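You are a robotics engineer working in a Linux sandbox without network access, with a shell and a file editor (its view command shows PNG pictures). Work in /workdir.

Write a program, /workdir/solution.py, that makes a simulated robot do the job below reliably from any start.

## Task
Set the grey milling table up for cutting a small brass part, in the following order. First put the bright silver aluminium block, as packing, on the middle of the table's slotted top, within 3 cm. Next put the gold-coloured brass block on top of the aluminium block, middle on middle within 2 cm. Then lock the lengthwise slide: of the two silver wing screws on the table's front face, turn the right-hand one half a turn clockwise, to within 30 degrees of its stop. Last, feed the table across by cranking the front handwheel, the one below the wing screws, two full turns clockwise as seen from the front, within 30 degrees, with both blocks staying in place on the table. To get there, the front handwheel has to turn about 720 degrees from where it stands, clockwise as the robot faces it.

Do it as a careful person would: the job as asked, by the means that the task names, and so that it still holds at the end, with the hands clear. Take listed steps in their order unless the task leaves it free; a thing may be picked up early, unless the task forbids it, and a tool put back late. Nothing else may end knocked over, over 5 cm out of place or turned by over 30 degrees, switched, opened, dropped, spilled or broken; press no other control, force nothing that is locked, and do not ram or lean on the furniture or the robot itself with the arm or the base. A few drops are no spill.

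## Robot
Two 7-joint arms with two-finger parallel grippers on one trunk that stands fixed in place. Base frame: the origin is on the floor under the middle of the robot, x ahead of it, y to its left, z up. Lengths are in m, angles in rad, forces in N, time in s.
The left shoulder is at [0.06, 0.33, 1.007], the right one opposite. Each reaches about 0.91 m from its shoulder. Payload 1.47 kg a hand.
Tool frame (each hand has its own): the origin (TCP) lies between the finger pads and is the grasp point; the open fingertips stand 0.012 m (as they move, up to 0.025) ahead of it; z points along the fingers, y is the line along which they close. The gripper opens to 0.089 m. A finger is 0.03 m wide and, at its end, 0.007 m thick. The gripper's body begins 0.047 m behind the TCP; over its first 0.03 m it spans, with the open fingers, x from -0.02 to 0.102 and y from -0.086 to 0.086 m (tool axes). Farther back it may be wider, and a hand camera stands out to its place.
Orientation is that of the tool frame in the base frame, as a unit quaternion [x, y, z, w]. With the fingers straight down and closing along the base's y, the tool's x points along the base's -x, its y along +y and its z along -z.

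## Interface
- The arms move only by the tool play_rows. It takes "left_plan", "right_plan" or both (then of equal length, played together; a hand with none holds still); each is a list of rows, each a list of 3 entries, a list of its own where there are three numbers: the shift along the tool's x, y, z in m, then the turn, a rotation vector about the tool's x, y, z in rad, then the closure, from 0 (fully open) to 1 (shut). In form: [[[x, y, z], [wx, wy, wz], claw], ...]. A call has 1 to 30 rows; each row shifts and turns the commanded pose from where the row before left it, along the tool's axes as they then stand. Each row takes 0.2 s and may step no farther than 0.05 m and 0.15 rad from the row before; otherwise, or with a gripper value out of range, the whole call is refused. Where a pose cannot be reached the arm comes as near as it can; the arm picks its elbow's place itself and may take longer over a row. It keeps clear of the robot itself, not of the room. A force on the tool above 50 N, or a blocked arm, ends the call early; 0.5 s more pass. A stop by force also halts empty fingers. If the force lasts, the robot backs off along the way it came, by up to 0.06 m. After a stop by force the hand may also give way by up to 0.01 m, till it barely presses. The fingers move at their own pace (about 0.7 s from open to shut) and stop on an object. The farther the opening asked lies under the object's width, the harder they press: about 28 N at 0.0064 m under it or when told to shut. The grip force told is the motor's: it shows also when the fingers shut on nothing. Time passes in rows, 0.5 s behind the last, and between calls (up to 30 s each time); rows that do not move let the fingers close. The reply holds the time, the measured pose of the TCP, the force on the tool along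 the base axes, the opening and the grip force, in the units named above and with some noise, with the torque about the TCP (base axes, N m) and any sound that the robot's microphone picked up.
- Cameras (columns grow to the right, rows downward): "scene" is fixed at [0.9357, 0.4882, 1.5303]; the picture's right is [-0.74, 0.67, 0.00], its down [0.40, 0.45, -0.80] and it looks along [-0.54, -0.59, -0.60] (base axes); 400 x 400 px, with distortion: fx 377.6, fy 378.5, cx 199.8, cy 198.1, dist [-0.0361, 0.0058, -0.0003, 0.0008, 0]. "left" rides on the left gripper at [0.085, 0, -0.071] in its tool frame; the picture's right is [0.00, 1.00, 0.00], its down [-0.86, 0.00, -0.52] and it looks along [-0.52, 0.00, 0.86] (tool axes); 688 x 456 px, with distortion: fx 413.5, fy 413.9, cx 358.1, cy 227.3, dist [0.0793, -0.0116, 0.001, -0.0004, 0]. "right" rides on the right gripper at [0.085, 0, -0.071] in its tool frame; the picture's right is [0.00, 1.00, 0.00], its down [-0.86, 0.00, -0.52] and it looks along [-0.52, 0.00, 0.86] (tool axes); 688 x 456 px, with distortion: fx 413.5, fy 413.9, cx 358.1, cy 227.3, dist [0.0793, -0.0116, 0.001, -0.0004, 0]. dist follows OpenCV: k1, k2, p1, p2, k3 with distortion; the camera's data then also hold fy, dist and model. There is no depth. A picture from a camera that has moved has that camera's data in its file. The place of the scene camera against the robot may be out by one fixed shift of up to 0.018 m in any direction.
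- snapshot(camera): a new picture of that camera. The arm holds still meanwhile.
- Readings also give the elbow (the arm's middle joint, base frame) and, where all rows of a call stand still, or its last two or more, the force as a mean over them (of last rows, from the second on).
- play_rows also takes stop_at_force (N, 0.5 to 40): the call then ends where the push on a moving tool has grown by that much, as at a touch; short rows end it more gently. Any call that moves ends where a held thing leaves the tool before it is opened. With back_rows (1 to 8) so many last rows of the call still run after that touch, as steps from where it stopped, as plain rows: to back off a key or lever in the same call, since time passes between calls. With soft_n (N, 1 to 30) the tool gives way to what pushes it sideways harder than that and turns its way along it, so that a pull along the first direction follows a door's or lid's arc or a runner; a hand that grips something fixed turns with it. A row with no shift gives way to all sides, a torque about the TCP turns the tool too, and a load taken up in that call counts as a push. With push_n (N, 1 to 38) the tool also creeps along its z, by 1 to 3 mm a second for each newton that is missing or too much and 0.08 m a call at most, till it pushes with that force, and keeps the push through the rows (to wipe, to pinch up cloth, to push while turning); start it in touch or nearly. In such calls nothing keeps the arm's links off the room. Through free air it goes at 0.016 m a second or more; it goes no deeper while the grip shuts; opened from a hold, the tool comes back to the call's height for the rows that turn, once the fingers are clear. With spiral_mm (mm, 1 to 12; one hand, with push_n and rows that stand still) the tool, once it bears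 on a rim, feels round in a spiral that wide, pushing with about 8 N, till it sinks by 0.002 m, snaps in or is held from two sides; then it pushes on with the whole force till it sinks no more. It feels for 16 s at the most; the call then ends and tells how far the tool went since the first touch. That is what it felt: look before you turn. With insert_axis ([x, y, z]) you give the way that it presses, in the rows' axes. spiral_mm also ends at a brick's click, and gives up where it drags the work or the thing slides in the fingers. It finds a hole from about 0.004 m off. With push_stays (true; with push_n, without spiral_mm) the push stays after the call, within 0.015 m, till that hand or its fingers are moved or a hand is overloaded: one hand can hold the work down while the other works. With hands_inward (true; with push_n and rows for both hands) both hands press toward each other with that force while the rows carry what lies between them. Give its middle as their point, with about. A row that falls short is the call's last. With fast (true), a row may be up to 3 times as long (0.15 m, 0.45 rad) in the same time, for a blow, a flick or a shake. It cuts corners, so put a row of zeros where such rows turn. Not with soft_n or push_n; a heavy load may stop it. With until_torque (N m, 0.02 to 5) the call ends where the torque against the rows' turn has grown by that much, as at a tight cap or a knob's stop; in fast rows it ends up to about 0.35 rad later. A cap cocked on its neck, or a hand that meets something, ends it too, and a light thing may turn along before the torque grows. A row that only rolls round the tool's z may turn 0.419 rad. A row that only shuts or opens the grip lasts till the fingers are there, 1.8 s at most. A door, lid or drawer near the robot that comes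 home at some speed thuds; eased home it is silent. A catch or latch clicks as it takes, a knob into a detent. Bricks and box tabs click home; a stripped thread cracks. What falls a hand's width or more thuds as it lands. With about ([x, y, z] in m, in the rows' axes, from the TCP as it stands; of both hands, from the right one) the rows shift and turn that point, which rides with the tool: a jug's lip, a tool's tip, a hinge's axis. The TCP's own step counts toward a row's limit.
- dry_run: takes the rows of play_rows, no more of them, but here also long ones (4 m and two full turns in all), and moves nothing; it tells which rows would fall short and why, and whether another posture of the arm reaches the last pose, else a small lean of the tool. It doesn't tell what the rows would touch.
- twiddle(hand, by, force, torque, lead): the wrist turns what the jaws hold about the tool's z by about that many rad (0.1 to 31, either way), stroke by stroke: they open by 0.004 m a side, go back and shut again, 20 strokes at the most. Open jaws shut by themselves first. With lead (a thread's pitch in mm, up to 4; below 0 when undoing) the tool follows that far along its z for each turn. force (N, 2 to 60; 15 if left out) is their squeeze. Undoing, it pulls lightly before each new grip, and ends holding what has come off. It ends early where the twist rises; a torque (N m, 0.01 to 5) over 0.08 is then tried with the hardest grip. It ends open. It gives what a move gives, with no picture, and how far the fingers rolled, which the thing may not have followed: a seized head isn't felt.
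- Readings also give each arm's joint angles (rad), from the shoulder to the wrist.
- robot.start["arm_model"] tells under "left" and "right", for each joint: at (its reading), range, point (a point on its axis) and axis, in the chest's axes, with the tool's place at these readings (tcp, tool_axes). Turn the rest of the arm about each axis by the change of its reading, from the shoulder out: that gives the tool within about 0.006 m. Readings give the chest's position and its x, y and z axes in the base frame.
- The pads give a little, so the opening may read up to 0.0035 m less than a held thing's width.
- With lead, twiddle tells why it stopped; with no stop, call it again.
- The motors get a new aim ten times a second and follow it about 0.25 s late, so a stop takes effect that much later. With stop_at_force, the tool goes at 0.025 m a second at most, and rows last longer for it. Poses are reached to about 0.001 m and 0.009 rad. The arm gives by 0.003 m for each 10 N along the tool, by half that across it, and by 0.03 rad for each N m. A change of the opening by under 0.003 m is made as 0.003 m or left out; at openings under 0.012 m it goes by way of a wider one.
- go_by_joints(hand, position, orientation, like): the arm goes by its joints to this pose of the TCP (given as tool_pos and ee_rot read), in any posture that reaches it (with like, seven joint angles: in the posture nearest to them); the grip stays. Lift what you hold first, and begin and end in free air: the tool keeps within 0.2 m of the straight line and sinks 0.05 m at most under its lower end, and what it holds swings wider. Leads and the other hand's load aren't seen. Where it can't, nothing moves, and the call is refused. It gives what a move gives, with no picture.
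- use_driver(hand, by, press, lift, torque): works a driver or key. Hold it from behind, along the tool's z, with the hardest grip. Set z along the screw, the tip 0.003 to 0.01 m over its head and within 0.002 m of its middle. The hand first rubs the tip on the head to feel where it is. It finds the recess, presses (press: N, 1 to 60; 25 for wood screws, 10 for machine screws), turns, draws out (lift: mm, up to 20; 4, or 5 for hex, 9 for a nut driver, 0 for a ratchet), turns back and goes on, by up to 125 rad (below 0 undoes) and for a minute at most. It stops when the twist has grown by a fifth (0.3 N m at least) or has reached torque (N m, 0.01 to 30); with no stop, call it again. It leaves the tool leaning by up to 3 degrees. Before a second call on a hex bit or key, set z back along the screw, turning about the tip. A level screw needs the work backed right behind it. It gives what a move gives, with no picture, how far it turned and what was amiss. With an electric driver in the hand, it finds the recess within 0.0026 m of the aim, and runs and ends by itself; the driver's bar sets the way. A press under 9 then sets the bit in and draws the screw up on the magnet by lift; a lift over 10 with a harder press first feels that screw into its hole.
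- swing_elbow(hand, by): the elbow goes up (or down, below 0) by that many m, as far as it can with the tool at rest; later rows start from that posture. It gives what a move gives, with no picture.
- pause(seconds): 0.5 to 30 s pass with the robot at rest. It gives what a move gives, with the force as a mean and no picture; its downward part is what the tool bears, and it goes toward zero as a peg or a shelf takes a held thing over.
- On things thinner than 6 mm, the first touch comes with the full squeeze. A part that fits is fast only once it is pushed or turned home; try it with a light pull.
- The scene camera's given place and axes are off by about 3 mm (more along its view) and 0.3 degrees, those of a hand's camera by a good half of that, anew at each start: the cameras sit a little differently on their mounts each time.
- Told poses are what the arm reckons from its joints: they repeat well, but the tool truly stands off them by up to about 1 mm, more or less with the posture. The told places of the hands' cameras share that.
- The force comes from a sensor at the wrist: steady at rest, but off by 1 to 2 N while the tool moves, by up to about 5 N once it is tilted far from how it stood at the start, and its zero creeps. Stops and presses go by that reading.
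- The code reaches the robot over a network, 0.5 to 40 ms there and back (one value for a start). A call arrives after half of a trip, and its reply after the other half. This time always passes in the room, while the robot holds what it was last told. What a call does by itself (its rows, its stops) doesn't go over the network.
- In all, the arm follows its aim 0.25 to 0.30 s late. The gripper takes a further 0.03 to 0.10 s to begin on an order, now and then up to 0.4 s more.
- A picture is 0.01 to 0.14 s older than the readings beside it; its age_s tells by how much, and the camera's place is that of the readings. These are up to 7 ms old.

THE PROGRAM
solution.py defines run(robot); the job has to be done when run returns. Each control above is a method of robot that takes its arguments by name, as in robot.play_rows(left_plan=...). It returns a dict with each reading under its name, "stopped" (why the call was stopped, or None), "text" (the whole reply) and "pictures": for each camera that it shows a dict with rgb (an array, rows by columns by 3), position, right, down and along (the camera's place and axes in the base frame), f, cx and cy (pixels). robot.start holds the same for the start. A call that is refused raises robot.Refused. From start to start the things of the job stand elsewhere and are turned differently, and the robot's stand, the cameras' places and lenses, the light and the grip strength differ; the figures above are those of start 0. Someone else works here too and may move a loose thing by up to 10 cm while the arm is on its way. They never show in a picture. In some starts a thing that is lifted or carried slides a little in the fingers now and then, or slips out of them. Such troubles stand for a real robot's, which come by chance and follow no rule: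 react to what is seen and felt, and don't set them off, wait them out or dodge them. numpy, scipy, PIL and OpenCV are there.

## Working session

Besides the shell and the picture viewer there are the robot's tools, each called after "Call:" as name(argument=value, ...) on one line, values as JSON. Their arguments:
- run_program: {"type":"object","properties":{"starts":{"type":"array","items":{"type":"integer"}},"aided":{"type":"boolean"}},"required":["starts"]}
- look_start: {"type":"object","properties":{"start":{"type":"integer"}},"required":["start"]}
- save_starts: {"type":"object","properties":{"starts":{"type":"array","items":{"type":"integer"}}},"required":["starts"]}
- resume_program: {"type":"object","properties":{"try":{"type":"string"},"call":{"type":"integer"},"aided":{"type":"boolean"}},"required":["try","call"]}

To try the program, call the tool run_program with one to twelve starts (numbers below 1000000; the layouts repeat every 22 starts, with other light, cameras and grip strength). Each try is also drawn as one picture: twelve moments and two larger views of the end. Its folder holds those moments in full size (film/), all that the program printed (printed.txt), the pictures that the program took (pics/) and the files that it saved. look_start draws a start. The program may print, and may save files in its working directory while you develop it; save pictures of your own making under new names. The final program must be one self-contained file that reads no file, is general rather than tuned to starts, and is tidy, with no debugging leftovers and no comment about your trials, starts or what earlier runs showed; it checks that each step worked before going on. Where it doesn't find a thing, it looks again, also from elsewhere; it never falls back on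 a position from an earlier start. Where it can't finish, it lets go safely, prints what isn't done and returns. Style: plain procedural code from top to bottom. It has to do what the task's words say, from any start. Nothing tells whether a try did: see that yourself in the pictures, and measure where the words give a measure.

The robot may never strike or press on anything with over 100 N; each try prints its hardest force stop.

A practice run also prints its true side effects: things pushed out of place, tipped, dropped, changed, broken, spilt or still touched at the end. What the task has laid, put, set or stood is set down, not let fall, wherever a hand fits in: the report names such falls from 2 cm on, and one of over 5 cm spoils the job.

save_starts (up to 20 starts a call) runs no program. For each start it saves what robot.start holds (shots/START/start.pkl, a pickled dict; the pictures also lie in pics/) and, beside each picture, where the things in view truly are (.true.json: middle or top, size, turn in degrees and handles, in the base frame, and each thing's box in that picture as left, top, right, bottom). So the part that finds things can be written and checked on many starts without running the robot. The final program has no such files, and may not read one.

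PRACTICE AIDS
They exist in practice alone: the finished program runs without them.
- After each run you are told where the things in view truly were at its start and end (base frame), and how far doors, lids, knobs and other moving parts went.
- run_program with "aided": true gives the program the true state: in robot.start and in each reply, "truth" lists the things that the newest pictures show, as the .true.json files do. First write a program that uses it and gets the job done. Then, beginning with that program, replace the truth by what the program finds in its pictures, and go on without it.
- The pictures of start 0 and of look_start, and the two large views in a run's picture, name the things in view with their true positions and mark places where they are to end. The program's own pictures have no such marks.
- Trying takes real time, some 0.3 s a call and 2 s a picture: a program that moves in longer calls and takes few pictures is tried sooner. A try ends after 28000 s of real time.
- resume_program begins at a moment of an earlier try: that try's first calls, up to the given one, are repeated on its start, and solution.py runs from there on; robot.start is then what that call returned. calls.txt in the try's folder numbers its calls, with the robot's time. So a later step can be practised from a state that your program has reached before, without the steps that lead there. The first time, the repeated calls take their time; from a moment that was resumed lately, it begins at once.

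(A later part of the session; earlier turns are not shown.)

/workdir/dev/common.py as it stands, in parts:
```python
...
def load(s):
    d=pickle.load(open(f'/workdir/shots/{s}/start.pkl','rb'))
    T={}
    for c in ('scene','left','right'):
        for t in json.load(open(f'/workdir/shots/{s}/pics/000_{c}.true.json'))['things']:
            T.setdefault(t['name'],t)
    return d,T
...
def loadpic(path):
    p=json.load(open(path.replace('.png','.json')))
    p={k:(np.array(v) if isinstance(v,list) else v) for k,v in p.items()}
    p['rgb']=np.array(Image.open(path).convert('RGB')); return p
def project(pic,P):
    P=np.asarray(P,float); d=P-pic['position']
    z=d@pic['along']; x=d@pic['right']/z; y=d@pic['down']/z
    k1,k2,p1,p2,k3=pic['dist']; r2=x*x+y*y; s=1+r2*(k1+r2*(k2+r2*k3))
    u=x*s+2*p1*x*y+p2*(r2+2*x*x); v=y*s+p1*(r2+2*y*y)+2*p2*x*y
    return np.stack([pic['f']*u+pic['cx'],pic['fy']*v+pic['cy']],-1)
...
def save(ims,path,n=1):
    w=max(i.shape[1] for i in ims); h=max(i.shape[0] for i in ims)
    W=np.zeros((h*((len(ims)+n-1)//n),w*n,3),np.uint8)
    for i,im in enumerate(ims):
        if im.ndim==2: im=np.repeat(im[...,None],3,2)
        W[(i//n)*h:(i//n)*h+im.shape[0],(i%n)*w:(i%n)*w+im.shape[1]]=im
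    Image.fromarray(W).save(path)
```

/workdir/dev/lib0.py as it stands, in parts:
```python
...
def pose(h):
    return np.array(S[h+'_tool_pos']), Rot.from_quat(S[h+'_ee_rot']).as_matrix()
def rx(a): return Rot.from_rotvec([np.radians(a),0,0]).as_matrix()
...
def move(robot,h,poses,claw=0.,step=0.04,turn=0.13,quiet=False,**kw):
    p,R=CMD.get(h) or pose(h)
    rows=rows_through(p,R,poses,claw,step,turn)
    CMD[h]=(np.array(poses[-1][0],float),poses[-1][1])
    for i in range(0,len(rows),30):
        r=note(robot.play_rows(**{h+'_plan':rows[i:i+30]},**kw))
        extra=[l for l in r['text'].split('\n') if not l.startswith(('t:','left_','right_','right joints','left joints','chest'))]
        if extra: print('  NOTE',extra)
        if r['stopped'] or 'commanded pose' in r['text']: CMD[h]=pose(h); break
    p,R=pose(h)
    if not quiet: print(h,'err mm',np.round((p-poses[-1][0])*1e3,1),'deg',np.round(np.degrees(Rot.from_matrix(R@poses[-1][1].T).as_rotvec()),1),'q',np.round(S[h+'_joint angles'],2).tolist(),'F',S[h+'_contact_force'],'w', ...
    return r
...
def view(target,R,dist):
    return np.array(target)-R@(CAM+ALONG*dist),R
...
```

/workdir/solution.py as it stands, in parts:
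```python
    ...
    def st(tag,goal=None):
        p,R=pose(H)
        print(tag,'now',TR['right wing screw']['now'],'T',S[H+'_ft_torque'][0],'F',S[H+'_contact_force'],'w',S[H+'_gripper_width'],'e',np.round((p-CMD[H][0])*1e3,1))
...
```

```bash
cd /workdir; cat > dev/vis.py <<'E'
import cv2
import numpy as np
from scipy.ndimage import gaussian_filter1d
from scipy.optimize import least_squares
from scipy.spatial.transform import Rotation
X,Y,Z=np.eye(3)
def turn(axis,deg): return Rotation.from_rotvec(np.asarray(axis)*np.radians(deg)).as_matrix()
def unit(v): return v/np.linalg.norm(v,axis=-1,keepdims=True)
def make_view(name,picture):
    v={k:np.array(picture[k],float) for k in ('position','f','fy','cx','cy','dist')}
    v.update(name=name,rgb=np.asarray(picture['rgb'],np.float32),axes=np.array([picture[k] for k in ('right','down','along')],float))
    return v
def project(view,points,fix=np.zeros(6)):
    d=(points-view['position'])@view['axes'].T-fix[:3]
    d=d+np.cross(fix[3:],d)
    z=np.maximum(d[...,2],1e-3); x,y=d[...,0]/z,d[...,1]/z
    k1,k2,p1,p2,k3=view['dist']; r2=np.minimum(x*x+y*y,2.0); s=1+r2*(k1+r2*(k2+r2*k3))
    u=x*s+2*p1*x*y+p2*(r2+2*x*x); v=y*s+p1*(r2+2*y*y)+2*p2*x*y
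    return np.stack([view['f']*u+view['cx'],view['fy']*v+view['cy']],-1)
def sample(image,uv,outside=0.):
    flat=np.clip(uv,-1e4,1e4).astype(np.float32).reshape(-1,uv.shape[-2],2)
    out=cv2.remap(image,flat,None,cv2.INTER_LINEAR,borderMode=cv2.BORDER_CONSTANT,borderValue=outside)
    return out.reshape(uv.shape[:-1]+image.shape[2:])
def edge_offsets(image,uv,normal,reach):
    steps=np.arange(-reach-3,reach+3.1,0.5); side=normal[:,::-1]*[1,-1]
    line=uv[:,None]+steps[:,None]*normal[:,None]
    profile=sum(sample(image,line+t*side[:,None]) for t in (-1.5,0,1.5))/3
    slope=2*gaussian_filter1d(profile,1.6,axis=1,order=1)
    if slope.ndim==3: slope=np.linalg.norm(slope,axis=2)
    k=6+np.argmax(slope[:,6:-6],axis=1); i=np.arange(len(k))
    a,b,c=slope[i,k-1],slope[i,k],slope[i,k+1]
    peak=(b>a)&(b>=c)
    return steps[k]+0.25*(a-c)/np.minimum(a-2*b+c,-1e-6)*peak, b*peak
E
cat > dev/ba.py <<'E'
import sys,glob,json; sys.path.insert(0,'/workdir/dev')
from vis import *
from common import loadpic,save
from PIL import Image
# table lines: name: (axis along, value across, range, inside sign); table frame origin: top front edge middle
L=dict(front=('y',0.,(-.2,.21),1),s1a=('y',.029,(-.17,.17),-1),s1b=('y',.041,(-.17,.17),1),s2a=('y',.080,(-.17,.17),-1),s2b=('y',.092,(-.17,.17),1),s3a=('y',.131,(-.17,.17),-1),s3b=('y',.143,(-.17,.17),1),
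 er1=('x',-.176,(.045,.076),1),er2=('x',-.176,(.096,.127),1),el1=('x',.177,(.045,.076),-1),el2=('x',.177,(.096,.127),-1),pr=('x',-.210,(.02,.15),-1),pl=('x',.218,(.02,.15),1))
G=dict(g_x0=0.582,g_x1=0.600,g_y0=0.008,g_y1=0.115,g_z0=0.926,g_z1=0.965,g_r=0.002,dot_x=0.592,dot_y=0.0615,dot_z=0.9655)
names=list(L)+list(G); base=np.array([L[n][1] for n in L]+list(G.values()))
def model(th,eye):
    D=dict(zip(names,th)); P=[];N=[];T=[];ch=[]
    for n,(ax,_,(a,b),sg) in L.items():
        t=np.arange(a,b,0.008 if ax=='y' else 0.004)
        if ax=='y': p=np.stack([0*t+D[n],t,0*t],1); nn=X*sg; tt=Y
        else: p=np.stack([t,0*t+D[n],0*t],1); nn=Y*sg; tt=X
        P.append(p+[0.629,0.047,1.012]); N.append(np.tile(nn,(len(t),1))); T.append(np.tile(tt,(len(t),1))); ch+= [0]*len(t)
    r=D['g_r']; lo=np.array([D['g_x0'],D['g_y0'],D['g_z0']])+r; hi=np.array([D['g_x1'],D['g_y1'],D['g_z1']])-r
    lo0=np.array([G['g_x0'],G['g_y0'],G['g_z0']]); hi0=np.array([G['g_x1'],G['g_y1'],G['g_z1']]); E=np.eye(3)
    for k in range(3):
        i,j=(k+1)%3,(k+2)%3
        for si in (-1,1):
            for sj in (-1,1):
                c0=(lo0+hi0)/2+E[i]*si*(hi0-lo0)/2+E[j]*sj*(hi0-lo0)/2
                if ((eye-c0)[i]*si>0)==((eye-c0)[j]*sj>0): continue
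                c=(lo+hi)/2+E[i]*si*(hi-lo)/2+E[j]*sj*(hi-lo)/2
                t=np.linspace(-.45,.45,int((hi0-lo0)[k]/0.003))
                n=unit(np.cross(E[k],eye-c0)); n*=np.sign(n@(E[i]*si+E[j]*sj))
                P.append(c+t[:,None]*E[k]*(hi-lo)[k]+r*n); N.append(np.tile(-n,(len(t),1))); T.append(np.tile(E[k],(len(t),1))); ch+=[1]*len(t)
    return np.vstack(P),np.vstack(N),np.vstack(T),np.array(ch),np.array([D['dot_x'],D['dot_y'],D['dot_z']])
def green(rgb):
    r,g,b=np.moveaxis(rgb,-1,0); return 400*(g-r)/(g+r+40)
sets=[]
for run,off,cam,keep in [('010_start4',(0,-.05),'left',[0,1,2,3,4,6]),('010_start17',(.05,.05),'left',[0,1,2,3,4,6]),('003_start0',(0,0),'right',None),('004_start0',(0,0),'right',[0,1,2,3,4,5,6])]:
    fs=sorted(glob.glob(f'/workdir/runs/{run}/pics/*_{cam}.png')); fs=fs if keep is None else [fs[k] for k in keep]
    vs=[make_view(cam,loadpic(f)) for f in fs]
    for v in vs:
        v['position']-=[off[0],off[1],0]; v['im']=[np.ascontiguousarray(v['rgb'][...,1]),green(v['rgb'])]
        dark=(cv2.blur(v['rgb'].max(2),(7,7))<48).astype(np.uint8); dark[:240]=0
        n,lab=cv2.connectedComponents(dark); m=np.isin(lab,[l for l in np.unique(lab[-1]) if l>0]); v['ok']=1-cv2.dilate(m.astype(np.uint8),np.ones((13,13))).astype(np.float32); v['ok'][:4]=0;v['ok'][-4:]=0;v['ok'][:,:6]=0;v['ok'][:,-4:]=0
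    sets.append(vs)
nth=len(base); x=np.concatenate([base,np.zeros(10*len(sets))])
def place(P,m): return (P-[.629,.047,0])@turn(Z,np.degrees(m[3])).T+[.629,.047,0]+m[:3]
for reach in (9,5,3,2):
    obs=[]
    for si,vs in enumerate(sets):
        m=x[nth+10*si:nth+10*si+10]
        for v in vs:
            P,N,T,ch,dot=model(x[:nth],v['position']); P=place(P,m)
            uv=project(v,P,m[4:]); t=unit(project(v,P+T*1e-3,m[4:])-uv); n=t[:,::-1]*[1,-1]; n*=np.sign(np.sum(n*(project(v,P+N*1e-3,m[4:])-uv),1))[:,None]
            o=np.zeros(len(P)); s=o.copy()
            for c in (0,1): o[ch==c],s[ch==c]=edge_offsets(v['im'][c],uv[ch==c],n[ch==c],reach)
            ok=(s>6)&(sample(v['ok'],uv[None])[0]>0.99)&((ch==1)|(v['position'][2]>1.06))
            du=project(v,place(dot,m),m[4:]); dd=None
            if sample(v['ok'],du[None,None])[0,0]>0.99:
                c=np.round(du).astype(int); w=(v['im'][1]<20).astype(np.uint8); nn,lab,st,ce=cv2.connectedComponentsWithStats(w)
                cand=[k for k in range(1,nn) if 12<st[k,4]<400 and np.linalg.norm(ce[k]-du)<reach+2]
                if cand: dd=ce[cand[0]]
            obs.append((si,v,ok,(uv+o[:,None]*n)[ok],n[ok],dd))
    def res(x,parts=False):
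        out=[]
        for si,v,ok,q,n,dd in obs:
            m=x[nth+10*si:nth+10*si+10]; P,_,_,_,dot=model(x[:nth],v['position'])
            out.append(np.sum((project(v,place(P[ok],m),m[4:])-q)*n,1))
            if dd is not None and not parts: out+= [project(v,place(dot,m),m[4:])-dd]*3
        if parts: return out
        for si in range(len(sets)):
            m=x[nth+10*si:nth+10*si+10]; out.append(m/[.0005,.0005,.0005,.002,.002,.002,.003,.004,.004,.004])
        out.append((x[:nth]-base)/0.003)
        return np.concatenate(out)
    r=least_squares(res,x,loss='soft_l1',f_scale=0.5,x_scale=1e-3,max_nfev=12); x=r.x
    print(reach,len(r.fun),np.median(abs(r.fun)))
print({n:round(v,4) for n,v in zip(names,x)})
print(np.round(x[nth:].reshape(-1,10)*1e3,1))
print([ (o[0],int(o[2].sum()),round(float(np.median(abs(e))),2),o[5] is not None) for o,e in zip(obs,res(x,True))])
ims=[]
for (si,v,ok,q,n,dd),e in list(zip(obs,res(x,True)))[:6]:
    im=v['rgb'].astype(np.uint8).copy()
    for a,b in zip(q,e): cv2.circle(im,tuple(np.round(a).astype(int)),1,(0,255,255) if abs(b)<0.8 else (255,0,255),-1)
    ims.append(im)
save(ims,'/workdir/view/m1.png',2)
import pickle; pickle.dump((x,nth,[[{k:v[k] for k in v if k not in('im','ok')} for v in vs] for vs in sets]),open('/workdir/dev/ba.pkl','wb'))
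E
time python dev/ba.py
```

```text
9 9797 0.26838894912852107
5 9688 0.2011288142429276
3 9589 0.1948615216757048
2 9496 0.18775550957399026
{'front': np.float64(0.0005), 's1a': np.float64(0.0287), 's1b': np.float64(0.0404), 's2a': np.float64(0.0798), 's2b': np.float64(0.0913), 's3a': np.float64(0.1308), 's3b': np.float64(0.1423), 'er1': np.float64(-0.1743), 'er2': np.float64(-0.1743), 'el1': np.float64(0.1758), 'el2': np.float64(0.1758), 'pr': np.float64(-0.2079), 'pl': np.float64(0.217), 'g_x0': np.float64(0.582), 'g_x1': np.float64(0.6001), 'g_y0': np.float64(0.0085), 'g_y1': np.float64(0.1155), 'g_z0': np.float64(0.9274), 'g_z1': np.float64(0.9663), 'g_r': np.float64(0.0024), 'dot_x': np.float64(0.5918), 'dot_y': np.float64(0.0623), 'dot_z': np.float64(0.9657)}
[[-0.   0.   0.1  1.4 -0.2  1.6  0.   0.2 -2.6  4.6]
 [ 1.1 -2.5  0.  -0.9  0.   0.1  1.2 -1.1  1.3  0.7]
 [-0.1  0.1 -0.3 -1.3  0.8 -0.4  3.5  1.8  0.1  1.8]
 [-0.3  0.4 -0.9 -0.4 -0.7 -0.8  3.3  0.9 -2.   1. ]]
[(0, 346, 0.27, True), (0, 434, 0.13, True), (0, 441, 0.2, True), (0, 322, 0.16, True), (0, 164, 0.23, True), (0, 272, 0.27, False), (1, 241, 0.33, False), (1, 426, 0.2, True), (1, 443, 0.16, True), (1, 326, 0.25, True), (1, 156, 0.13, True), (1, 259, 0.33, False), (2, 120, 0.15, False), (2, 413, 0.2, True), (2, 184, 0.25, True), (2, 359, 0.16, True), (2, 326, 0.11, True), (2, 341, 0.41, True), (2, 251, 0.64, True), (2, 262, 0.14, True), (2, 266, 0.23, True), (2, 246, 0.09, True), (2, 247, 0.09, True), (2, 242, 0.09, True), (3, 120, 0.23, False), (3, 413, 0.16, True), (3, 144, 0.21, True), (3, 286, 0.15, True), (3, 434, 0.15, True), (3, 483, 0.13, True), (3, 310, 0.21, True)]
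real	1m21.831s
user	1m25.775s
sys	0m0.939s
```

View /workdir/view/m1.png

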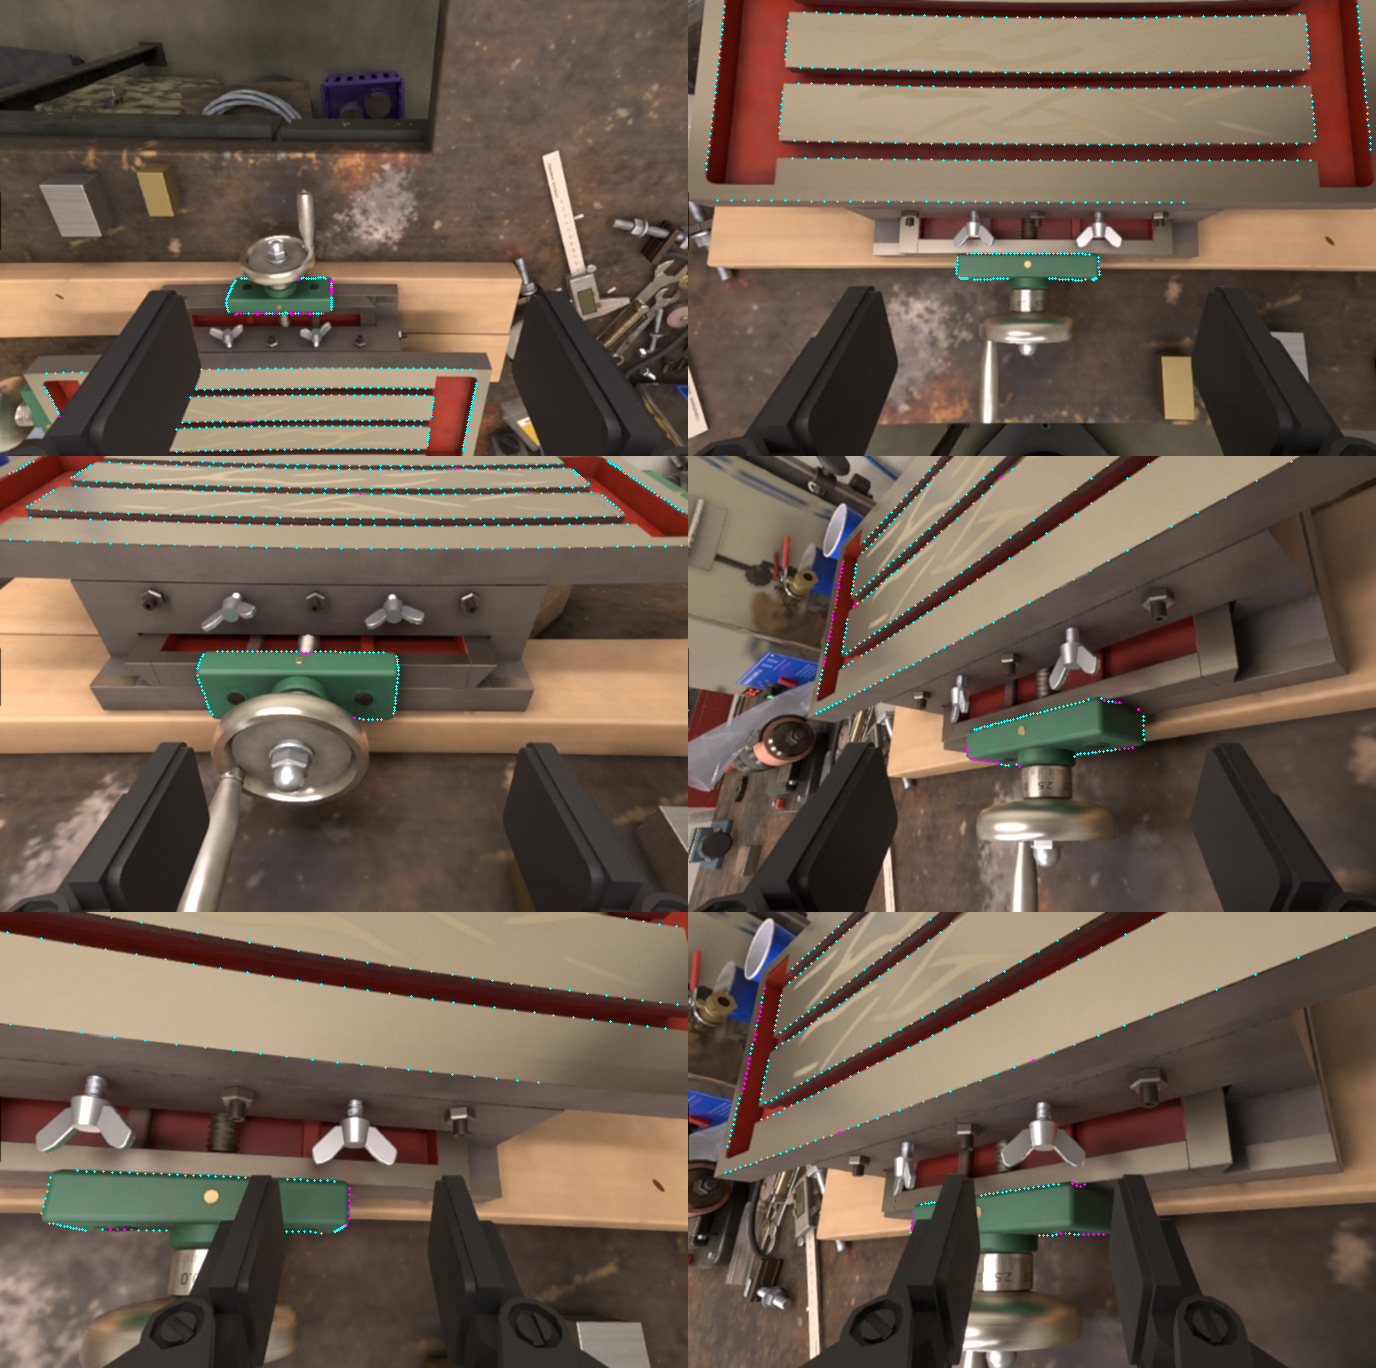

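```bash
cd /workdir; cat > dev/o1.py <<'E'
import sys,pickle; sys.path.insert(0,'/workdir/dev')
from vis import *
from common import save
x,nth,sets=pickle.load(open('/workdir/dev/ba.pkl','rb'))
def place(P,m): return (P-[.629,.047,0])@turn(Z,np.degrees(m[3])).T+[.629,.047,0]+m[:3]
ims=[]
def orth(si,vi,o,eu,ev,h=0.022,res=0.000125):
    m=x[nth+10*si:nth+10*si+10]; v=sets[si][vi]; t=np.arange(-h,h,res)
    P=np.array(o)+t[None,:,None]*eu+t[:,None,None]*ev
    im=sample(v['rgb'],project(v,place(P,m),m[4:])).astype(np.uint8); ov=im.copy(); n=len(t)
    for k in np.arange(-0.02,0.021,0.005):
        c=int(round((k+h)/res)); col=(255,255,0) if abs(k)<1e-6 else (0,255,255); cv2.line(ov,(c,0),(c,n),col); cv2.line(ov,(0,c),(n,c),col)
    return cv2.addWeighted(im,.7,ov,.3,0)
def dirs(th): th=np.radians(th); return -np.array([0,np.cos(th),np.sin(th)])
for si in (0,1):
    for vi,th in ((1,-7.5),(4,-7.5),(5,41)): ims.append(orth(si,vi,[0.614,0.009,0.981],dirs(th),-X))
    ims.append(orth(si,2,[0.606,0.009,0.981],-Y,-Z))
for si,vi in ((2,2),(2,4),(3,2),(3,3)): ims.append(orth(si,vi,[0.614,0.009,0.981],dirs(-7.5),-X))
save(ims,'/workdir/view/m1.png',4)
E
python dev/o1.py
```

```text
(no output)
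```

View /workdir/view/m1.png

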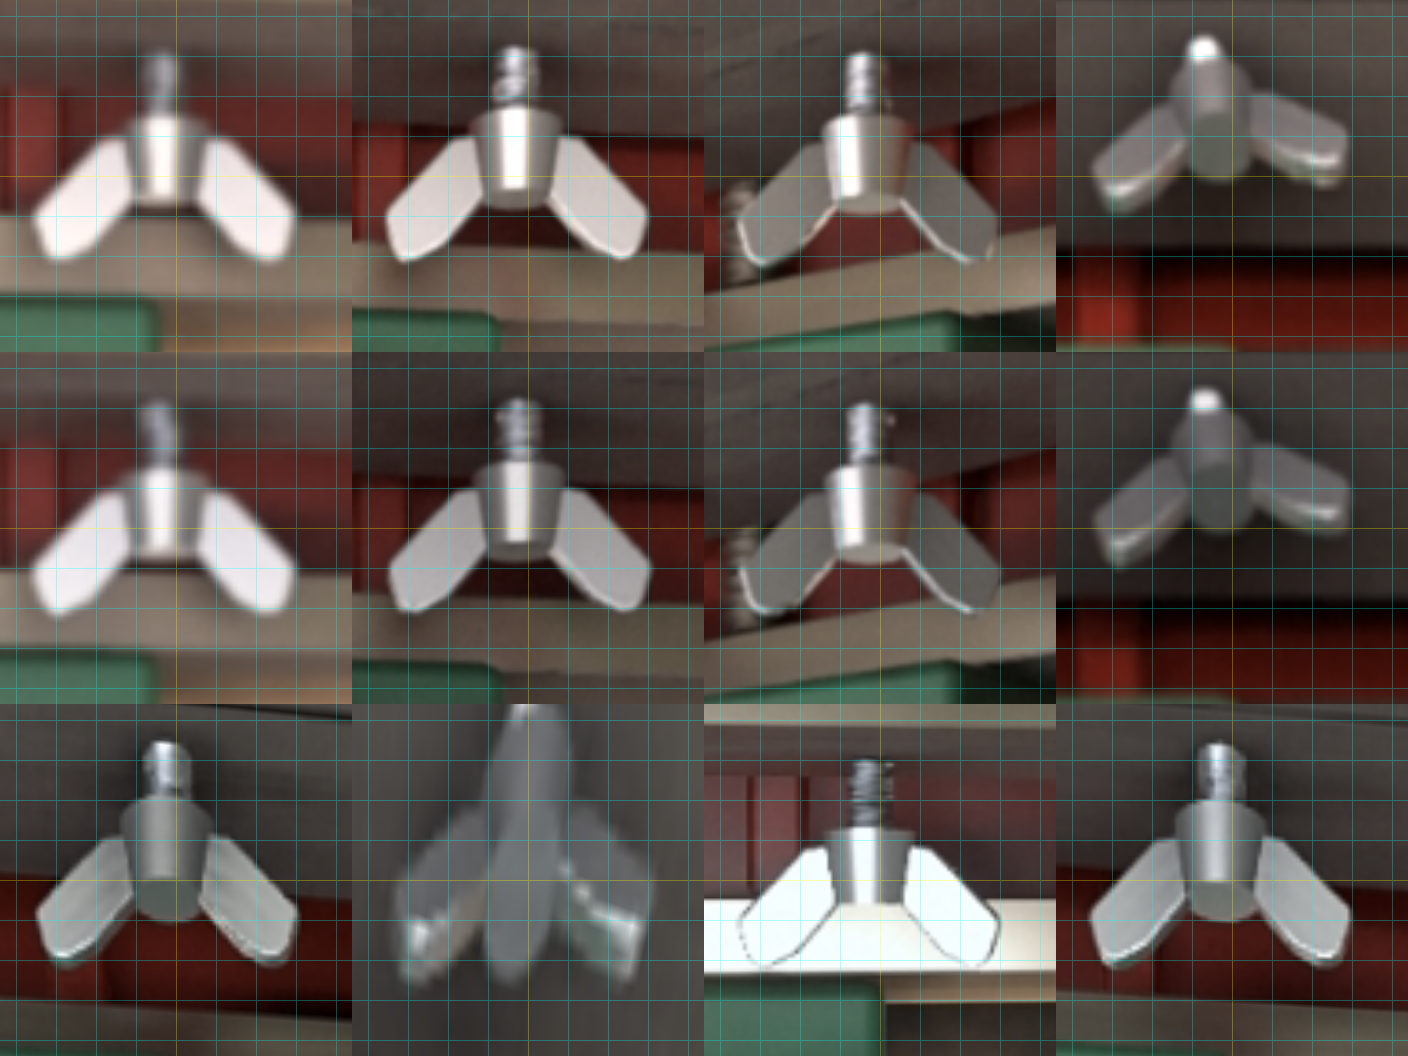

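```bash
cd /workdir; cat > dev/part1.py <<'E'
"""Set the milling table up: stack the two blocks, lock the slide, crank the cross feed.

Lengths are in metres and angles in degrees. The machine's frame has its origin on the
middle of the slotted top, x from the front to the back, y to the left and z up.
"""
import itertools

import cv2
import numpy as np
from scipy.ndimage import gaussian_filter1d
from scipy.optimize import least_squares
from scipy.spatial.transform import Rotation

X, Y, Z = np.eye(3)

# The machine's build, in its own frame, with both slides centred.
FRONT = -0.085
SLOTS = (-0.051, 0.0, 0.051)
SLOT_HALF = 0.0058
LAND_END = 0.175
POCKET_ENDS = (-0.2087, 0.2162)
BOARD_TOP = -0.097
BENCH_TOP = -0.132
PLATE = np.array([-0.1235, 0.0142, -0.0652])        # green bearing plate of the front wheel
PLATE_HALF = np.array([0.009, 0.0535, 0.0195])
PLATE_ROUNDING = 0.0024
SCREW = np.array([-0.0855, -0.0374, -0.0305])       # right wing screw, where it enters the saddle
WING = np.array([[-0.0105, 0.0076], [-0.0175, 0.0151], [-0.0200, 0.0164], [-0.0240, 0.0153],
                 [-0.0253, 0.0133], [-0.0240, 0.0099], [-0.0185, 0.0045]])   # along, from the axis
CRANK = np.array([-0.2195, 0.0142, -0.0656])        # the wheel's axis, level with the crank's grip
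CRANK_RADIUS = 0.0332
GRIP_RADIUS = 0.008

BLOCKS = {"aluminium": (0.060, 0.040, 0.030), "brass": (0.050, 0.025, 0.025)}

# The hand, in the tool's frame.
FULL_OPENING = 0.0889
CAMERA = np.array([0.085, 0.0, -0.071])
SIGHT = np.array([-0.39, 0.0, 0.92])                # a line of sight that passes above the fingers


# ---------------------------------------------------------------- geometry

def turned(axis, degrees):
    return Rotation.from_rotvec(np.multiply.outer(np.radians(degrees), axis)).as_matrix()


def unit(vectors):
    return vectors / np.maximum(np.linalg.norm(vectors, axis=-1, keepdims=True), 1e-12)


def wrapped(angle, period=360):
    return (angle + period / 2) % period - period / 2


def spoke(angle):
    """A direction in the machine's front plane: 0 is left, and the angle grows clockwise."""
    return np.multiply.outer(np.cos(np.radians(angle)), Y) + np.multiply.outer(np.sin(np.radians(angle)), Z)


def on_table(machine, points):
    """Base-frame place of points that ride with the table. A machine is x, y, z, yaw and the
    offset of its foot from the table along x and y."""
    return machine[:3] + np.asarray(points) @ turned(Z, machine[3]).T


def on_foot(machine, points):
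    return on_table(machine, points + machine[4] * X + machine[5] * Y)


def on_saddle(machine, points):
    return on_table(machine, points + machine[5] * Y)


def tip_length(width):
    """How far the fingertips stand ahead of the TCP at this opening."""
    return np.sqrt(0.055 ** 2 - (width / 2 - 0.0105) ** 2) - 0.030


def finger_boxes(width):
    """Pad, backing and link of the finger on the tool's +y side, as opposite corners."""
    half, tip = width / 2, tip_length(width)
    knuckle = np.interp(width, [0, 0.04, FULL_OPENING], [0.051, 0.070, 0.086])
    return [([-0.016, half, tip - 0.042], [0.016, half + 0.007, tip]),
            ([-0.009, half, tip - 0.050], [0.009, half + 0.013, tip - 0.011]),
            ([-0.014, half, tip - 0.080], [0.014, knuckle, tip - 0.052])]


def box_points(low, high, count=2):
    return np.array(list(itertools.product(*np.linspace(low, high, count).T)))


# ---------------------------------------------------------------- pictures

def make_view(hand, picture, readings):
    """A hand camera's picture with its calibration, its gradients and what the fingers leave free."""
    view = {key: np.array(picture[key], float) for key in ("position", "f", "fy", "cx", "cy", "dist")}
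    view["axes"] = np.array([picture[key] for key in ("right", "down", "along")], float)
    view["hand"] = hand
    view["rgb"] = rgb = np.asarray(picture["rgb"], np.float32)
    smooth = cv2.GaussianBlur(rgb, (0, 0), 1.0)
    view["gradient"] = [cv2.Sobel(smooth, cv2.CV_32F, 1 - k, k, scale=0.125) for k in (0, 1)]
    red, green = rgb[..., 0], np.ascontiguousarray(rgb[..., 1])
    view["light"] = green
    view["green"] = 400 * (green - red) / (green + red + 40)
    free = np.zeros(rgb.shape[:2], np.uint8)
    free[3:-3, 5:-3] = 1
    position, rotation = pose_in(readings, hand)
    for side in (1, -1):
        corners = np.vstack([box_points(*box) for box in finger_boxes(readings[hand + "_gripper_width"])])
        outline = project(view, position + (corners * [1, side, 1]) @ rotation.T)
        cv2.fillConvexPoly(free, cv2.convexHull(np.round(outline).astype(np.int32)), 0)
    view["free"] = cv2.erode(free, np.ones((9, 9), np.uint8)).astype(np.float32)
    return view


def pose_in(readings, hand):
    return np.array(readings[hand + "_tool_pos"]), Rotation.from_quat(readings[hand + "_ee_rot"]).as_matrix()


def remounted(view, error):
    """The view with its camera shifted and turned on its mount."""
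    return dict(view, position=view["position"] + error[:3] @ view["axes"],
                axes=Rotation.from_rotvec(error[3:]).as_matrix() @ view["axes"])


def project(view, points):
    local = (points - view["position"]) @ view["axes"].T
    depth = np.maximum(local[..., 2], 0.005)
    x, y = local[..., 0] / depth, local[..., 1] / depth
    k1, k2, p1, p2, k3 = view["dist"]
    r2 = np.minimum(x * x + y * y, 2.0)
    radial = 1 + r2 * (k1 + r2 * (k2 + r2 * k3))
    u = x * radial + 2 * p1 * x * y + p2 * (r2 + 2 * x * x)
    v = y * radial + p1 * (r2 + 2 * y * y) + 2 * p2 * x * y
    return np.stack([view["f"] * u + view["cx"], view["fy"] * v + view["cy"]], -1)


def sample(image, pixels):
    grid = np.clip(pixels, -1e4, 1e4).astype(np.float32).reshape(-1, pixels.shape[-2], 2)
    return cv2.remap(image, grid, None, cv2.INTER_LINEAR).reshape(pixels.shape[:-1] + image.shape[2:])


def edge_support(view, starts, ends):
    """For straight edges in space: how clearly the picture shows each (0 to 1), and its visible
    length in pixels."""
    along = np.linspace(0.08, 0.92, 12)[:, None]
    pixels = project(view, starts[..., None, :] * (1 - along) + ends[..., None, :] * along)
    chord = pixels[..., -1, :] - pixels[..., 0, :]
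    normal = unit(chord)[..., ::-1] * [1, -1]
    free = sample(view["free"], pixels)
    across = sum(sample(view["gradient"][k], pixels) * normal[..., k, None, None] for k in (0, 1))
    across = (across * free[..., None]).reshape(across.shape[:-2] + (3, 4, 3)).sum(-2)
    contrast = np.linalg.norm(across, axis=-1) / 4
    count = np.maximum(free.sum(-1), 1)
    return (contrast / (contrast + 5)).sum(-1) * 4 / count, np.linalg.norm(chord, axis=-1) * free.mean(-1)


def mean_support(parts):
    """The length-weighted mean over (support, length) pairs; edges lie along the last axis."""
    support, length = (np.concatenate(column, -1) for column in zip(*parts))
    return (support * length).sum(-1) / (length.sum(-1) + 10)


# ---------------------------------------------------------------- finding the machine

def guess_machine(views):
    """Slide the pattern of red slots and green plate over the pictures; the best place."""
    cell = 0.004
    grid = np.stack(np.meshgrid(np.arange(0.30, 1.05, cell), np.arange(-0.60, 0.60, cell), [0.0],
                                indexing="ij"), -1)[:, :, 0]
    stencil = np.stack(np.meshgrid(np.arange(-55, 56) * cell, np.arange(-65, 66) * cell, [0.0], indexing="ij"), -1)[:, :, 0]
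    patterns = {}
    for yaw in range(-30, 31, 3):
        local = stencil @ turned(Z, yaw)
        x, y = np.abs(local[..., 0]), np.abs(local[..., 1])
        in_slot = np.min([np.abs(local[..., 0] - slot) for slot in SLOTS], 0) < SLOT_HALF
        red = (x < 0.075) & (y < 0.21) & (in_slot | (y > LAND_END))
        plate = np.max(np.abs(local - PLATE)[..., :2] - PLATE_HALF[:2], -1)
        patterns[yaw] = [(inner / inner.sum() - (outer & ~inner) / (outer & ~inner).sum()).astype(np.float32)
                         for inner, outer in ((red, (x < 0.085) & (y < 0.225)), (plate < 0, plate < 0.025))]
    best = (-np.inf, None)
    for height in np.arange(0.94, 1.09, 0.008):
        maps = []
        for drop, sign, threshold in ((0.0, -1, 80), (PLATE[2] + 0.01, 1, 25)):
            pixels = [project(view, grid + (height + drop) * Z) for view in views]
            free = [sample(view["free"], uv) for view, uv in zip(views, pixels)]
            hits = [(sign * sample(view["green"], uv) > threshold) * ok for view, uv, ok in zip(views, pixels, free)]
            maps.append((sum(hits) / np.maximum(sum(free), 1)).astype(np.float32))
        for yaw, pattern in patterns.items():
            red, green = (cv2.filter2D(image, -1, kernel, borderType=cv2.BORDER_CONSTANT)
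                          for image, kernel in zip(maps, pattern))
            score = red + 0.5 * green
            place = np.unravel_index(np.argmax(score), score.shape)
            if score[place] > best[0]:
                best = (score[place], np.array([*grid[place][:2], height, yaw, 0.0, 0.0]))
    return best[1]


def table_edges():
    """Points on the edges of the table's light top: place, direction and the way to the light side."""
    lines = [([FRONT, -0.2, 0], [FRONT, 0.2, 0], X)]
    for slot, side in itertools.product(SLOTS, (1, -1)):
        lines.append(([slot + side * SLOT_HALF, -0.17, 0], [slot + side * SLOT_HALF, 0.17, 0], side * X))
    for slot, side in itertools.product(SLOTS[:2], (1, -1)):
        lines.append(([slot + 0.01, side * LAND_END, 0], [slot + 0.041, side * LAND_END, 0], -side * Y))
    for end in POCKET_ENDS:
        lines.append(([-0.065, end, 0], [0.065, end, 0], np.sign(end) * Y))
    return np.array([(point, unit(np.subtract(b, a)), inward) for a, b, inward in lines
                     for point in np.linspace(a, b, 8 + int(80 * np.linalg.norm(np.subtract(b, a))))])


def plate_edges(eye):
    """Like table_edges, for the outline of the green plate as seen from eye (machine's frame)."""
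    points = []
    for along, one, other in ((X, Y, Z), (Y, Z, X), (Z, X, Y)):
        for a, b in itertools.product((one, -one), (other, -other)):
            middle = PLATE + (a + b) * (PLATE_HALF - PLATE_ROUNDING)
            if ((eye - middle) @ a > 0) != ((eye - middle) @ b > 0):
                outward = unit(np.cross(along, eye - middle))
                outward *= np.sign(outward @ (a + b))
                half = 0.9 * (PLATE_HALF @ along - PLATE_ROUNDING)
                points += [(middle + PLATE_ROUNDING * outward + along * t, along, -outward)
                           for t in np.linspace(-half, half, 6 + int(half / 0.002))]
    return np.array(points)


def match_edges(view, channel, edges, place, reach):
    """Look for each edge point within reach pixels across its edge: points found, pixels, normals."""
    points, along, inward = edges[:, 0], edges[:, 1], edges[:, 2]
    pixels = project(view, place(points))
    tangent = unit(project(view, place(points + 0.001 * along)) - pixels)
    normal = tangent[:, ::-1] * [1, -1]
    normal *= np.sign(np.sum(normal * (project(view, place(points + 0.001 * inward)) - pixels), 1))[:, None]
    steps = np.arange(-reach - 3, reach + 3.1, 0.5)
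    lines = pixels[:, None] + steps[:, None] * normal[:, None]
    profile = sum(sample(view[channel], lines + t * tangent[:, None]) for t in (-1.5, 0, 1.5)) / 3
    slope = 2 * gaussian_filter1d(profile, 1.6, axis=1, order=1)
    peak = 6 + np.argmax(slope[:, 6:-6], axis=1)
    before, top, after = (slope[np.arange(len(peak)), peak + k] for k in (-1, 0, 1))
    offset = steps[peak] + 0.25 * (before - after) / np.minimum(before - 2 * top + after, -1e-6)
    free = sample(view["free"], lines).min(1) > 0.99
    good = free & (top > 5) & (top > before) & (top >= after)
    return points[good], (pixels + offset[:, None] * normal)[good], normal[good], free.sum()


def fit_machine(views, machine, mount):
    """Fit the machine's edges to one camera's views, together with that camera's error on its
    mount. Returns both, and the share of the visible edges that were found in place."""
    def misses(values, matches):
        return np.concatenate([np.sum((project(remounted(view, values[6:]), place(values, points)) - pixels)
                                      * normals, 1) for view, place, points, pixels, normals, _ in matches])

    spread = np.array([0.05, 0.05, 0.02, 10, 0.01, 0.01] + [0.001] * 3 + [0.002] * 3)
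    values, prior = np.concatenate([machine, mount]), np.concatenate([machine, np.zeros(6)])
    for reach in (12, 7, 4, 2):
        matches = []
        for view in views:
            eye = (view["position"] - on_foot(values, np.zeros(3))) @ turned(Z, values[3])
            parts = [("green", plate_edges(eye), on_foot)] + [("light", table_edges(), on_table)] * int(eye[2] > 0.06)
            for channel, edges, place in parts:
                matches.append((view, place) + match_edges(remounted(view, values[6:]), channel, edges,
                                                           lambda points: place(values, points), reach))
        values = least_squares(lambda v: np.concatenate([misses(v, matches), (v - prior) / spread]), values,
                               loss="soft_l1", f_scale=0.7, x_scale=spread, max_nfev=15).x
    share = np.sum(np.abs(misses(values, matches)) < 1.2) / max(sum(match[-1] for match in matches), 200)
    return values[:6], values[6:], share


def best_angle(angles, scores):
    best = np.argmax(scores)
    return angles[best], scores[best]


def wing_angle(views, machine):
    """The angle of the right screw's wings (as in spoke, up to half turns) and how well it shows."""
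    angles = np.arange(0, 180, 1.5)
    parts = []
    for view, half_turn in itertools.product(views, (0, 180)):
        outline = on_saddle(machine, SCREW + WING[:, :1] * X + WING[:, 1:] * spoke(angles + half_turn)[:, None])
        trials = [edge_support(view, *(ends + shift * spoke(angles + 90)[:, None] for ends in (outline[:, :-1], outline[:, 1:])))
                  for shift in (-0.001, 0.001)]
        parts.append((np.maximum(trials[0][0], trials[1][0]), trials[0][1]))
    return best_angle(angles, mean_support(parts))


def crank_angle(views, machine):
    """The angle of the crank's grip about the front wheel's axis and how well it shows."""
    angles = np.arange(0, 360, 1.0)
    middles = on_foot(machine, CRANK + CRANK_RADIUS * spoke(angles))
    along = turned(Z, machine[3]) @ X
    parts = []
    for view in views:
        aside = unit(np.cross(along, view["position"] - middles))
        flanks = middles[:, None] + aside[:, None] * np.array([[-1], [1]]) * (GRIP_RADIUS - 0.0003)
        parts.append(edge_support(view, flanks - 0.016 * along, flanks + 0.016 * along))
    support, length = (np.concatenate(column, -1) for column in zip(*parts))
    return best_angle(angles, (support * np.minimum(length / 20, 1)).mean(-1))
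E
cat > dev/t1.py <<'E'
import sys,glob,json,time; sys.path.insert(0,'/workdir/dev')
from part1 import *
from common import loadpic,save
def getview(f,w=0.085):
    p=loadpic(f); hand='left' if 'left' in f else 'right'
    z=0.856*p['along']-0.517*p['down']; y=p['right']; R=np.stack([np.cross(y,z),y,z],1)
    return make_view(hand,p,{hand+'_tool_pos':p['position']-R@CAMERA,hand+'_ee_rot':Rotation.from_matrix(R).as_quat(),hand+'_gripper_width':w})
if __name__=='__main__':
  np.set_printoptions(precision=4,suppress=True,linewidth=200)
  ims=[]
  for run in ('010_start4','010_start17'):
    fs=sorted(glob.glob(f'/workdir/runs/{run}/pics/*_left.png'))
    W=[.0889,.085,.085,.085,.044,.0325,.04,.033,.0115,.014,.017,.085,.036,.036,.085]
    vs=[getview(f,w) for f,w in zip(fs,W)]
    t=time.time(); m=guess_machine(vs[:2]); print(m,time.time()-t)
    for sel in ([0,1],[0,1,2,3],[1,2,3],[0,1,2,3,4]):
        t=time.time(); M,e,sh=fit_machine([vs[k] for k in sel],m,np.zeros(6)); print(sel,M,e*1e3,round(sh,2),on_saddle(M,SCREW),round(time.time()-t,1))
    cv=[remounted(v,e) for v in vs]
    for sel in ([1],[2],[3],[4],[1,2,3],[6],[7],[6,7],[10],[11],[10,11]): print('wing',sel,np.round(wing_angle([cv[k] for k in sel],M),2))
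    for sel in ([0],[1],[2],[3],[12],[0,1,2,3],[13],[14]): print('crank',sel,np.round(crank_angle([cv[k] for k in sel],M),2))
    ims+=[(vs[k]['rgb']*(0.5+0.5*vs[k]['free'][...,None])+60*(1-vs[k]['free'][...,None])).astype(np.uint8) for k in (1,4)]
  save(ims,'/workdir/view/m1.png',2)
E
python dev/t1.py
```

```text
[0.716 0.    1.012 0.    0.    0.   ] 4.517663240432739
[0, 1] [ 0.7146 -0.0029  1.0118 -0.1754  0.      0.    ] [ 0.5504  1.5378  0.1277  0.5251 -1.7576 -0.1164] 0.94 [ 0.6289 -0.04    0.9813] 0.2
[0, 1, 2, 3] [ 0.7145 -0.0022  1.0121  0.1156  0.      0.0003] [-0.3116  1.6909  0.0466 -0.0261 -2.9545  5.0151] 0.92 [ 0.6291 -0.0395  0.9816] 0.5
[1, 2, 3] [ 0.7141 -0.0023  1.0118  0.124  -0.0001  0.0001] [ 0.1468  2.073   0.087   0.5038 -2.1246  5.5018] 0.93 [ 0.6286 -0.0397  0.9813] 0.3
[0, 1, 2, 3, 4] [ 0.7146 -0.0022  1.0122  0.1543  0.      0.0003] [-0.0945  1.4573  0.015   0.5079 -2.3631  5.4281] 0.92 [ 0.6292 -0.0395  0.9817] 0.5
wing [1] [172.5    0.82]
wing [2] [171.     0.77]
wing [3] [171.    0.8]
wing [4] [172.5    0.87]
wing [1, 2, 3] [171.     0.86]
wing [6] [31.5   0.75]
wing [7] [39.    0.72]
wing [6, 7] [39.    0.76]
wing [10] [147.     0.77]
wing [11] [147.     0.76]
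wing [10, 11] [147.     0.81]
crank [0] [10.    0.84]
crank [1] [337.    0.7]
crank [2] [23.    0.63]
crank [3] [336.     0.75]
crank [12] [340.     0.62]
crank [0, 1, 2, 3] [7.   0.68]
crank [13] [338.     0.71]
crank [14] [320.     0.75]
[0.764 0.096 1.012 0.    0.    0.   ] 4.765574932098389
[0, 1] [ 0.7647  0.0951  1.0138 -0.0487  0.0001  0.0003] [ 0.0226  0.3821  0.0701 -0.8109  0.1809 -0.2964] 0.93 [0.6792 0.0581 0.9833] 0.2
[0, 1, 2, 3] [ 0.7656  0.0954  1.012  -0.0261  0.     -0.0003] [ 0.2096 -0.2034  1.5514 -0.6084  1.5233  0.7128] 0.91 [0.6801 0.0577 0.9815] 0.4
[1, 2, 3] [ 0.7662  0.096   1.0125 -0.1048  0.0001 -0.0006] [-0.0681 -0.6327  1.5357 -1.6085  2.3215  0.1295] 0.92 [0.6806 0.0582 0.982 ] 0.3
[0, 1, 2, 3, 4] [ 0.7656  0.0954  1.012  -0.0307  0.0001 -0.0003] [ 0.2607 -0.1078  1.4715 -0.8132  1.6824  0.8878] 0.91 [0.6801 0.0577 0.9815] 0.5
wing [1] [178.5    0.82]
wing [2] [171.     0.75]
wing [3] [171.     0.78]
wing [4] [169.5    0.86]
wing [1, 2, 3] [171.     0.84]
wing [6] [36.    0.74]
wing [7] [42.   0.7]
wing [6, 7] [42.    0.74]
wing [10] [156.     0.77]
wing [11] [154.5    0.75]
wing [10, 11] [156.     0.81]
crank [0] [335.     0.69]
crank [1] [338.    0.7]
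crank [2] [326.     0.66]
crank [3] [337.     0.73]
crank [12] [337.     0.61]
crank [0, 1, 2, 3] [338.    0.6]
crank [13] [337.     0.65]
crank [14] [71.    0.55]
```

View /workdir/view/m1.png

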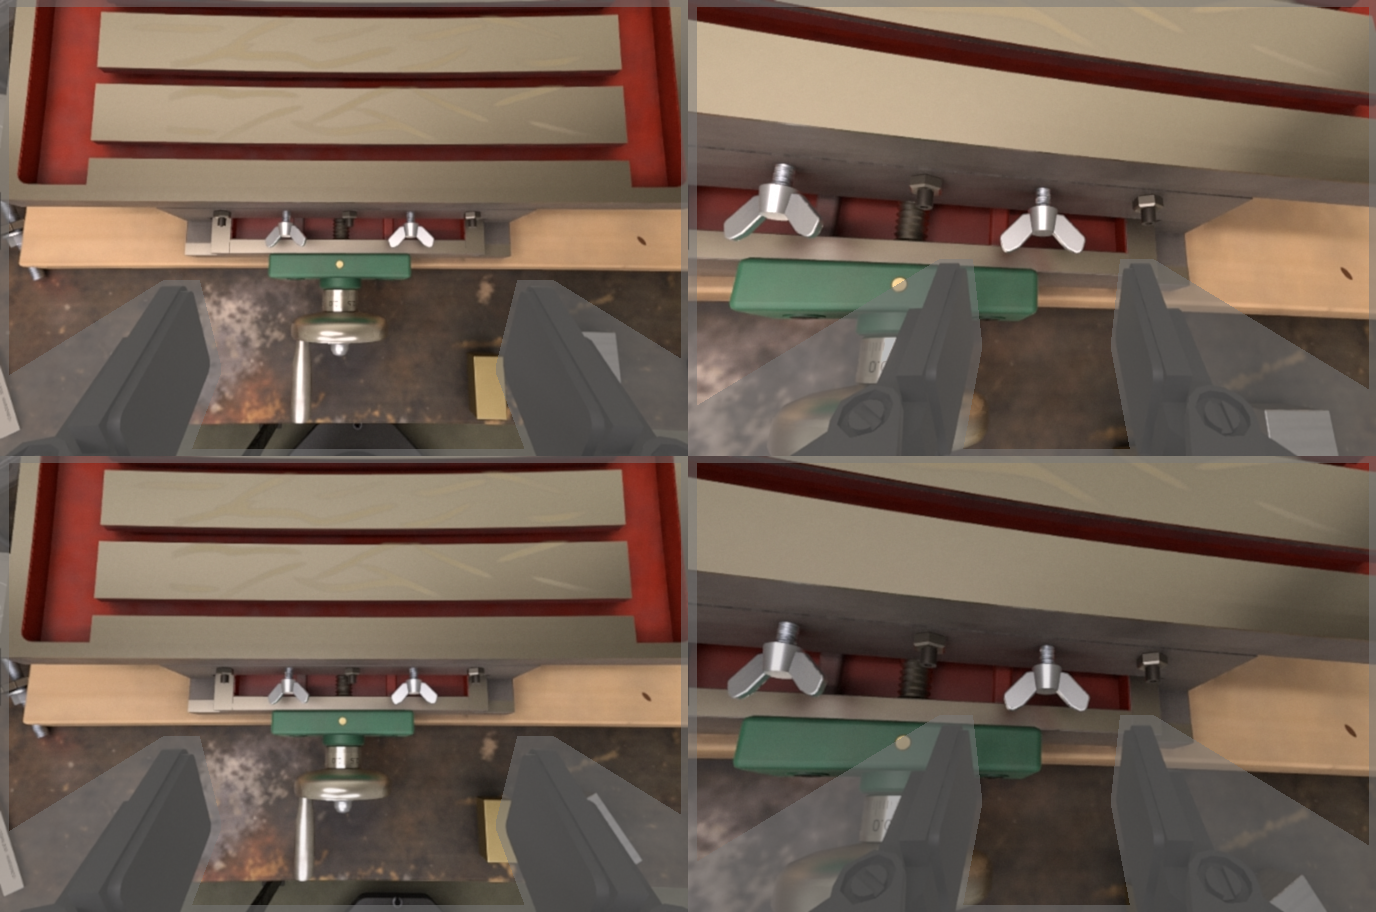

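```bash
cd /workdir; cat > dev/t2.py <<'E'
from t1 import *
ims=[]
for run in ('010_start4','010_start17'):
    fs=sorted(glob.glob(f'/workdir/runs/{run}/pics/*_left.png'))
    W=[.0889,.085,.085,.085,.044,.0325,.04,.033,.0115,.014,.017,.085,.036,.036,.085]
    vs=[getview(f,w) for f,w in zip(fs,W)]
    m=np.array([.715,-.003,1.012,0,0,0]) if '4' in run[4:] else np.array([.765,.097,1.012,0,0,0])
    M,e,sh=fit_machine(vs[:4],m,np.zeros(6))
    for k in (0,1,2,3,12,13):
        v=remounted(vs[k],e); c=on_foot(M,CRANK+CRANK_RADIUS*spoke(338.8)); a=unit(np.cross(X,v['position']-c)); res=0.0002
        P=c+np.arange(-0.02,0.02,res)[None,:,None]*a+np.arange(0.06,-0.04,-res)[:,None,None]*X
        im=sample(v['rgb'],project(v,P)).astype(np.uint8); ov=im.copy()
        for t in (60,100,140): cv2.line(ov,(t,0),(t,500),(0,255,255))
        for t in range(0,500,50): cv2.line(ov,(0,t),(200,t),(255,255,0) if t==300 else (0,255,255))
        ims.append(cv2.addWeighted(im,.75,ov,.25,0))
save(ims,'/workdir/view/m1.png',6)
E
cd dev; python t2.py
```

```text
(no output)
```

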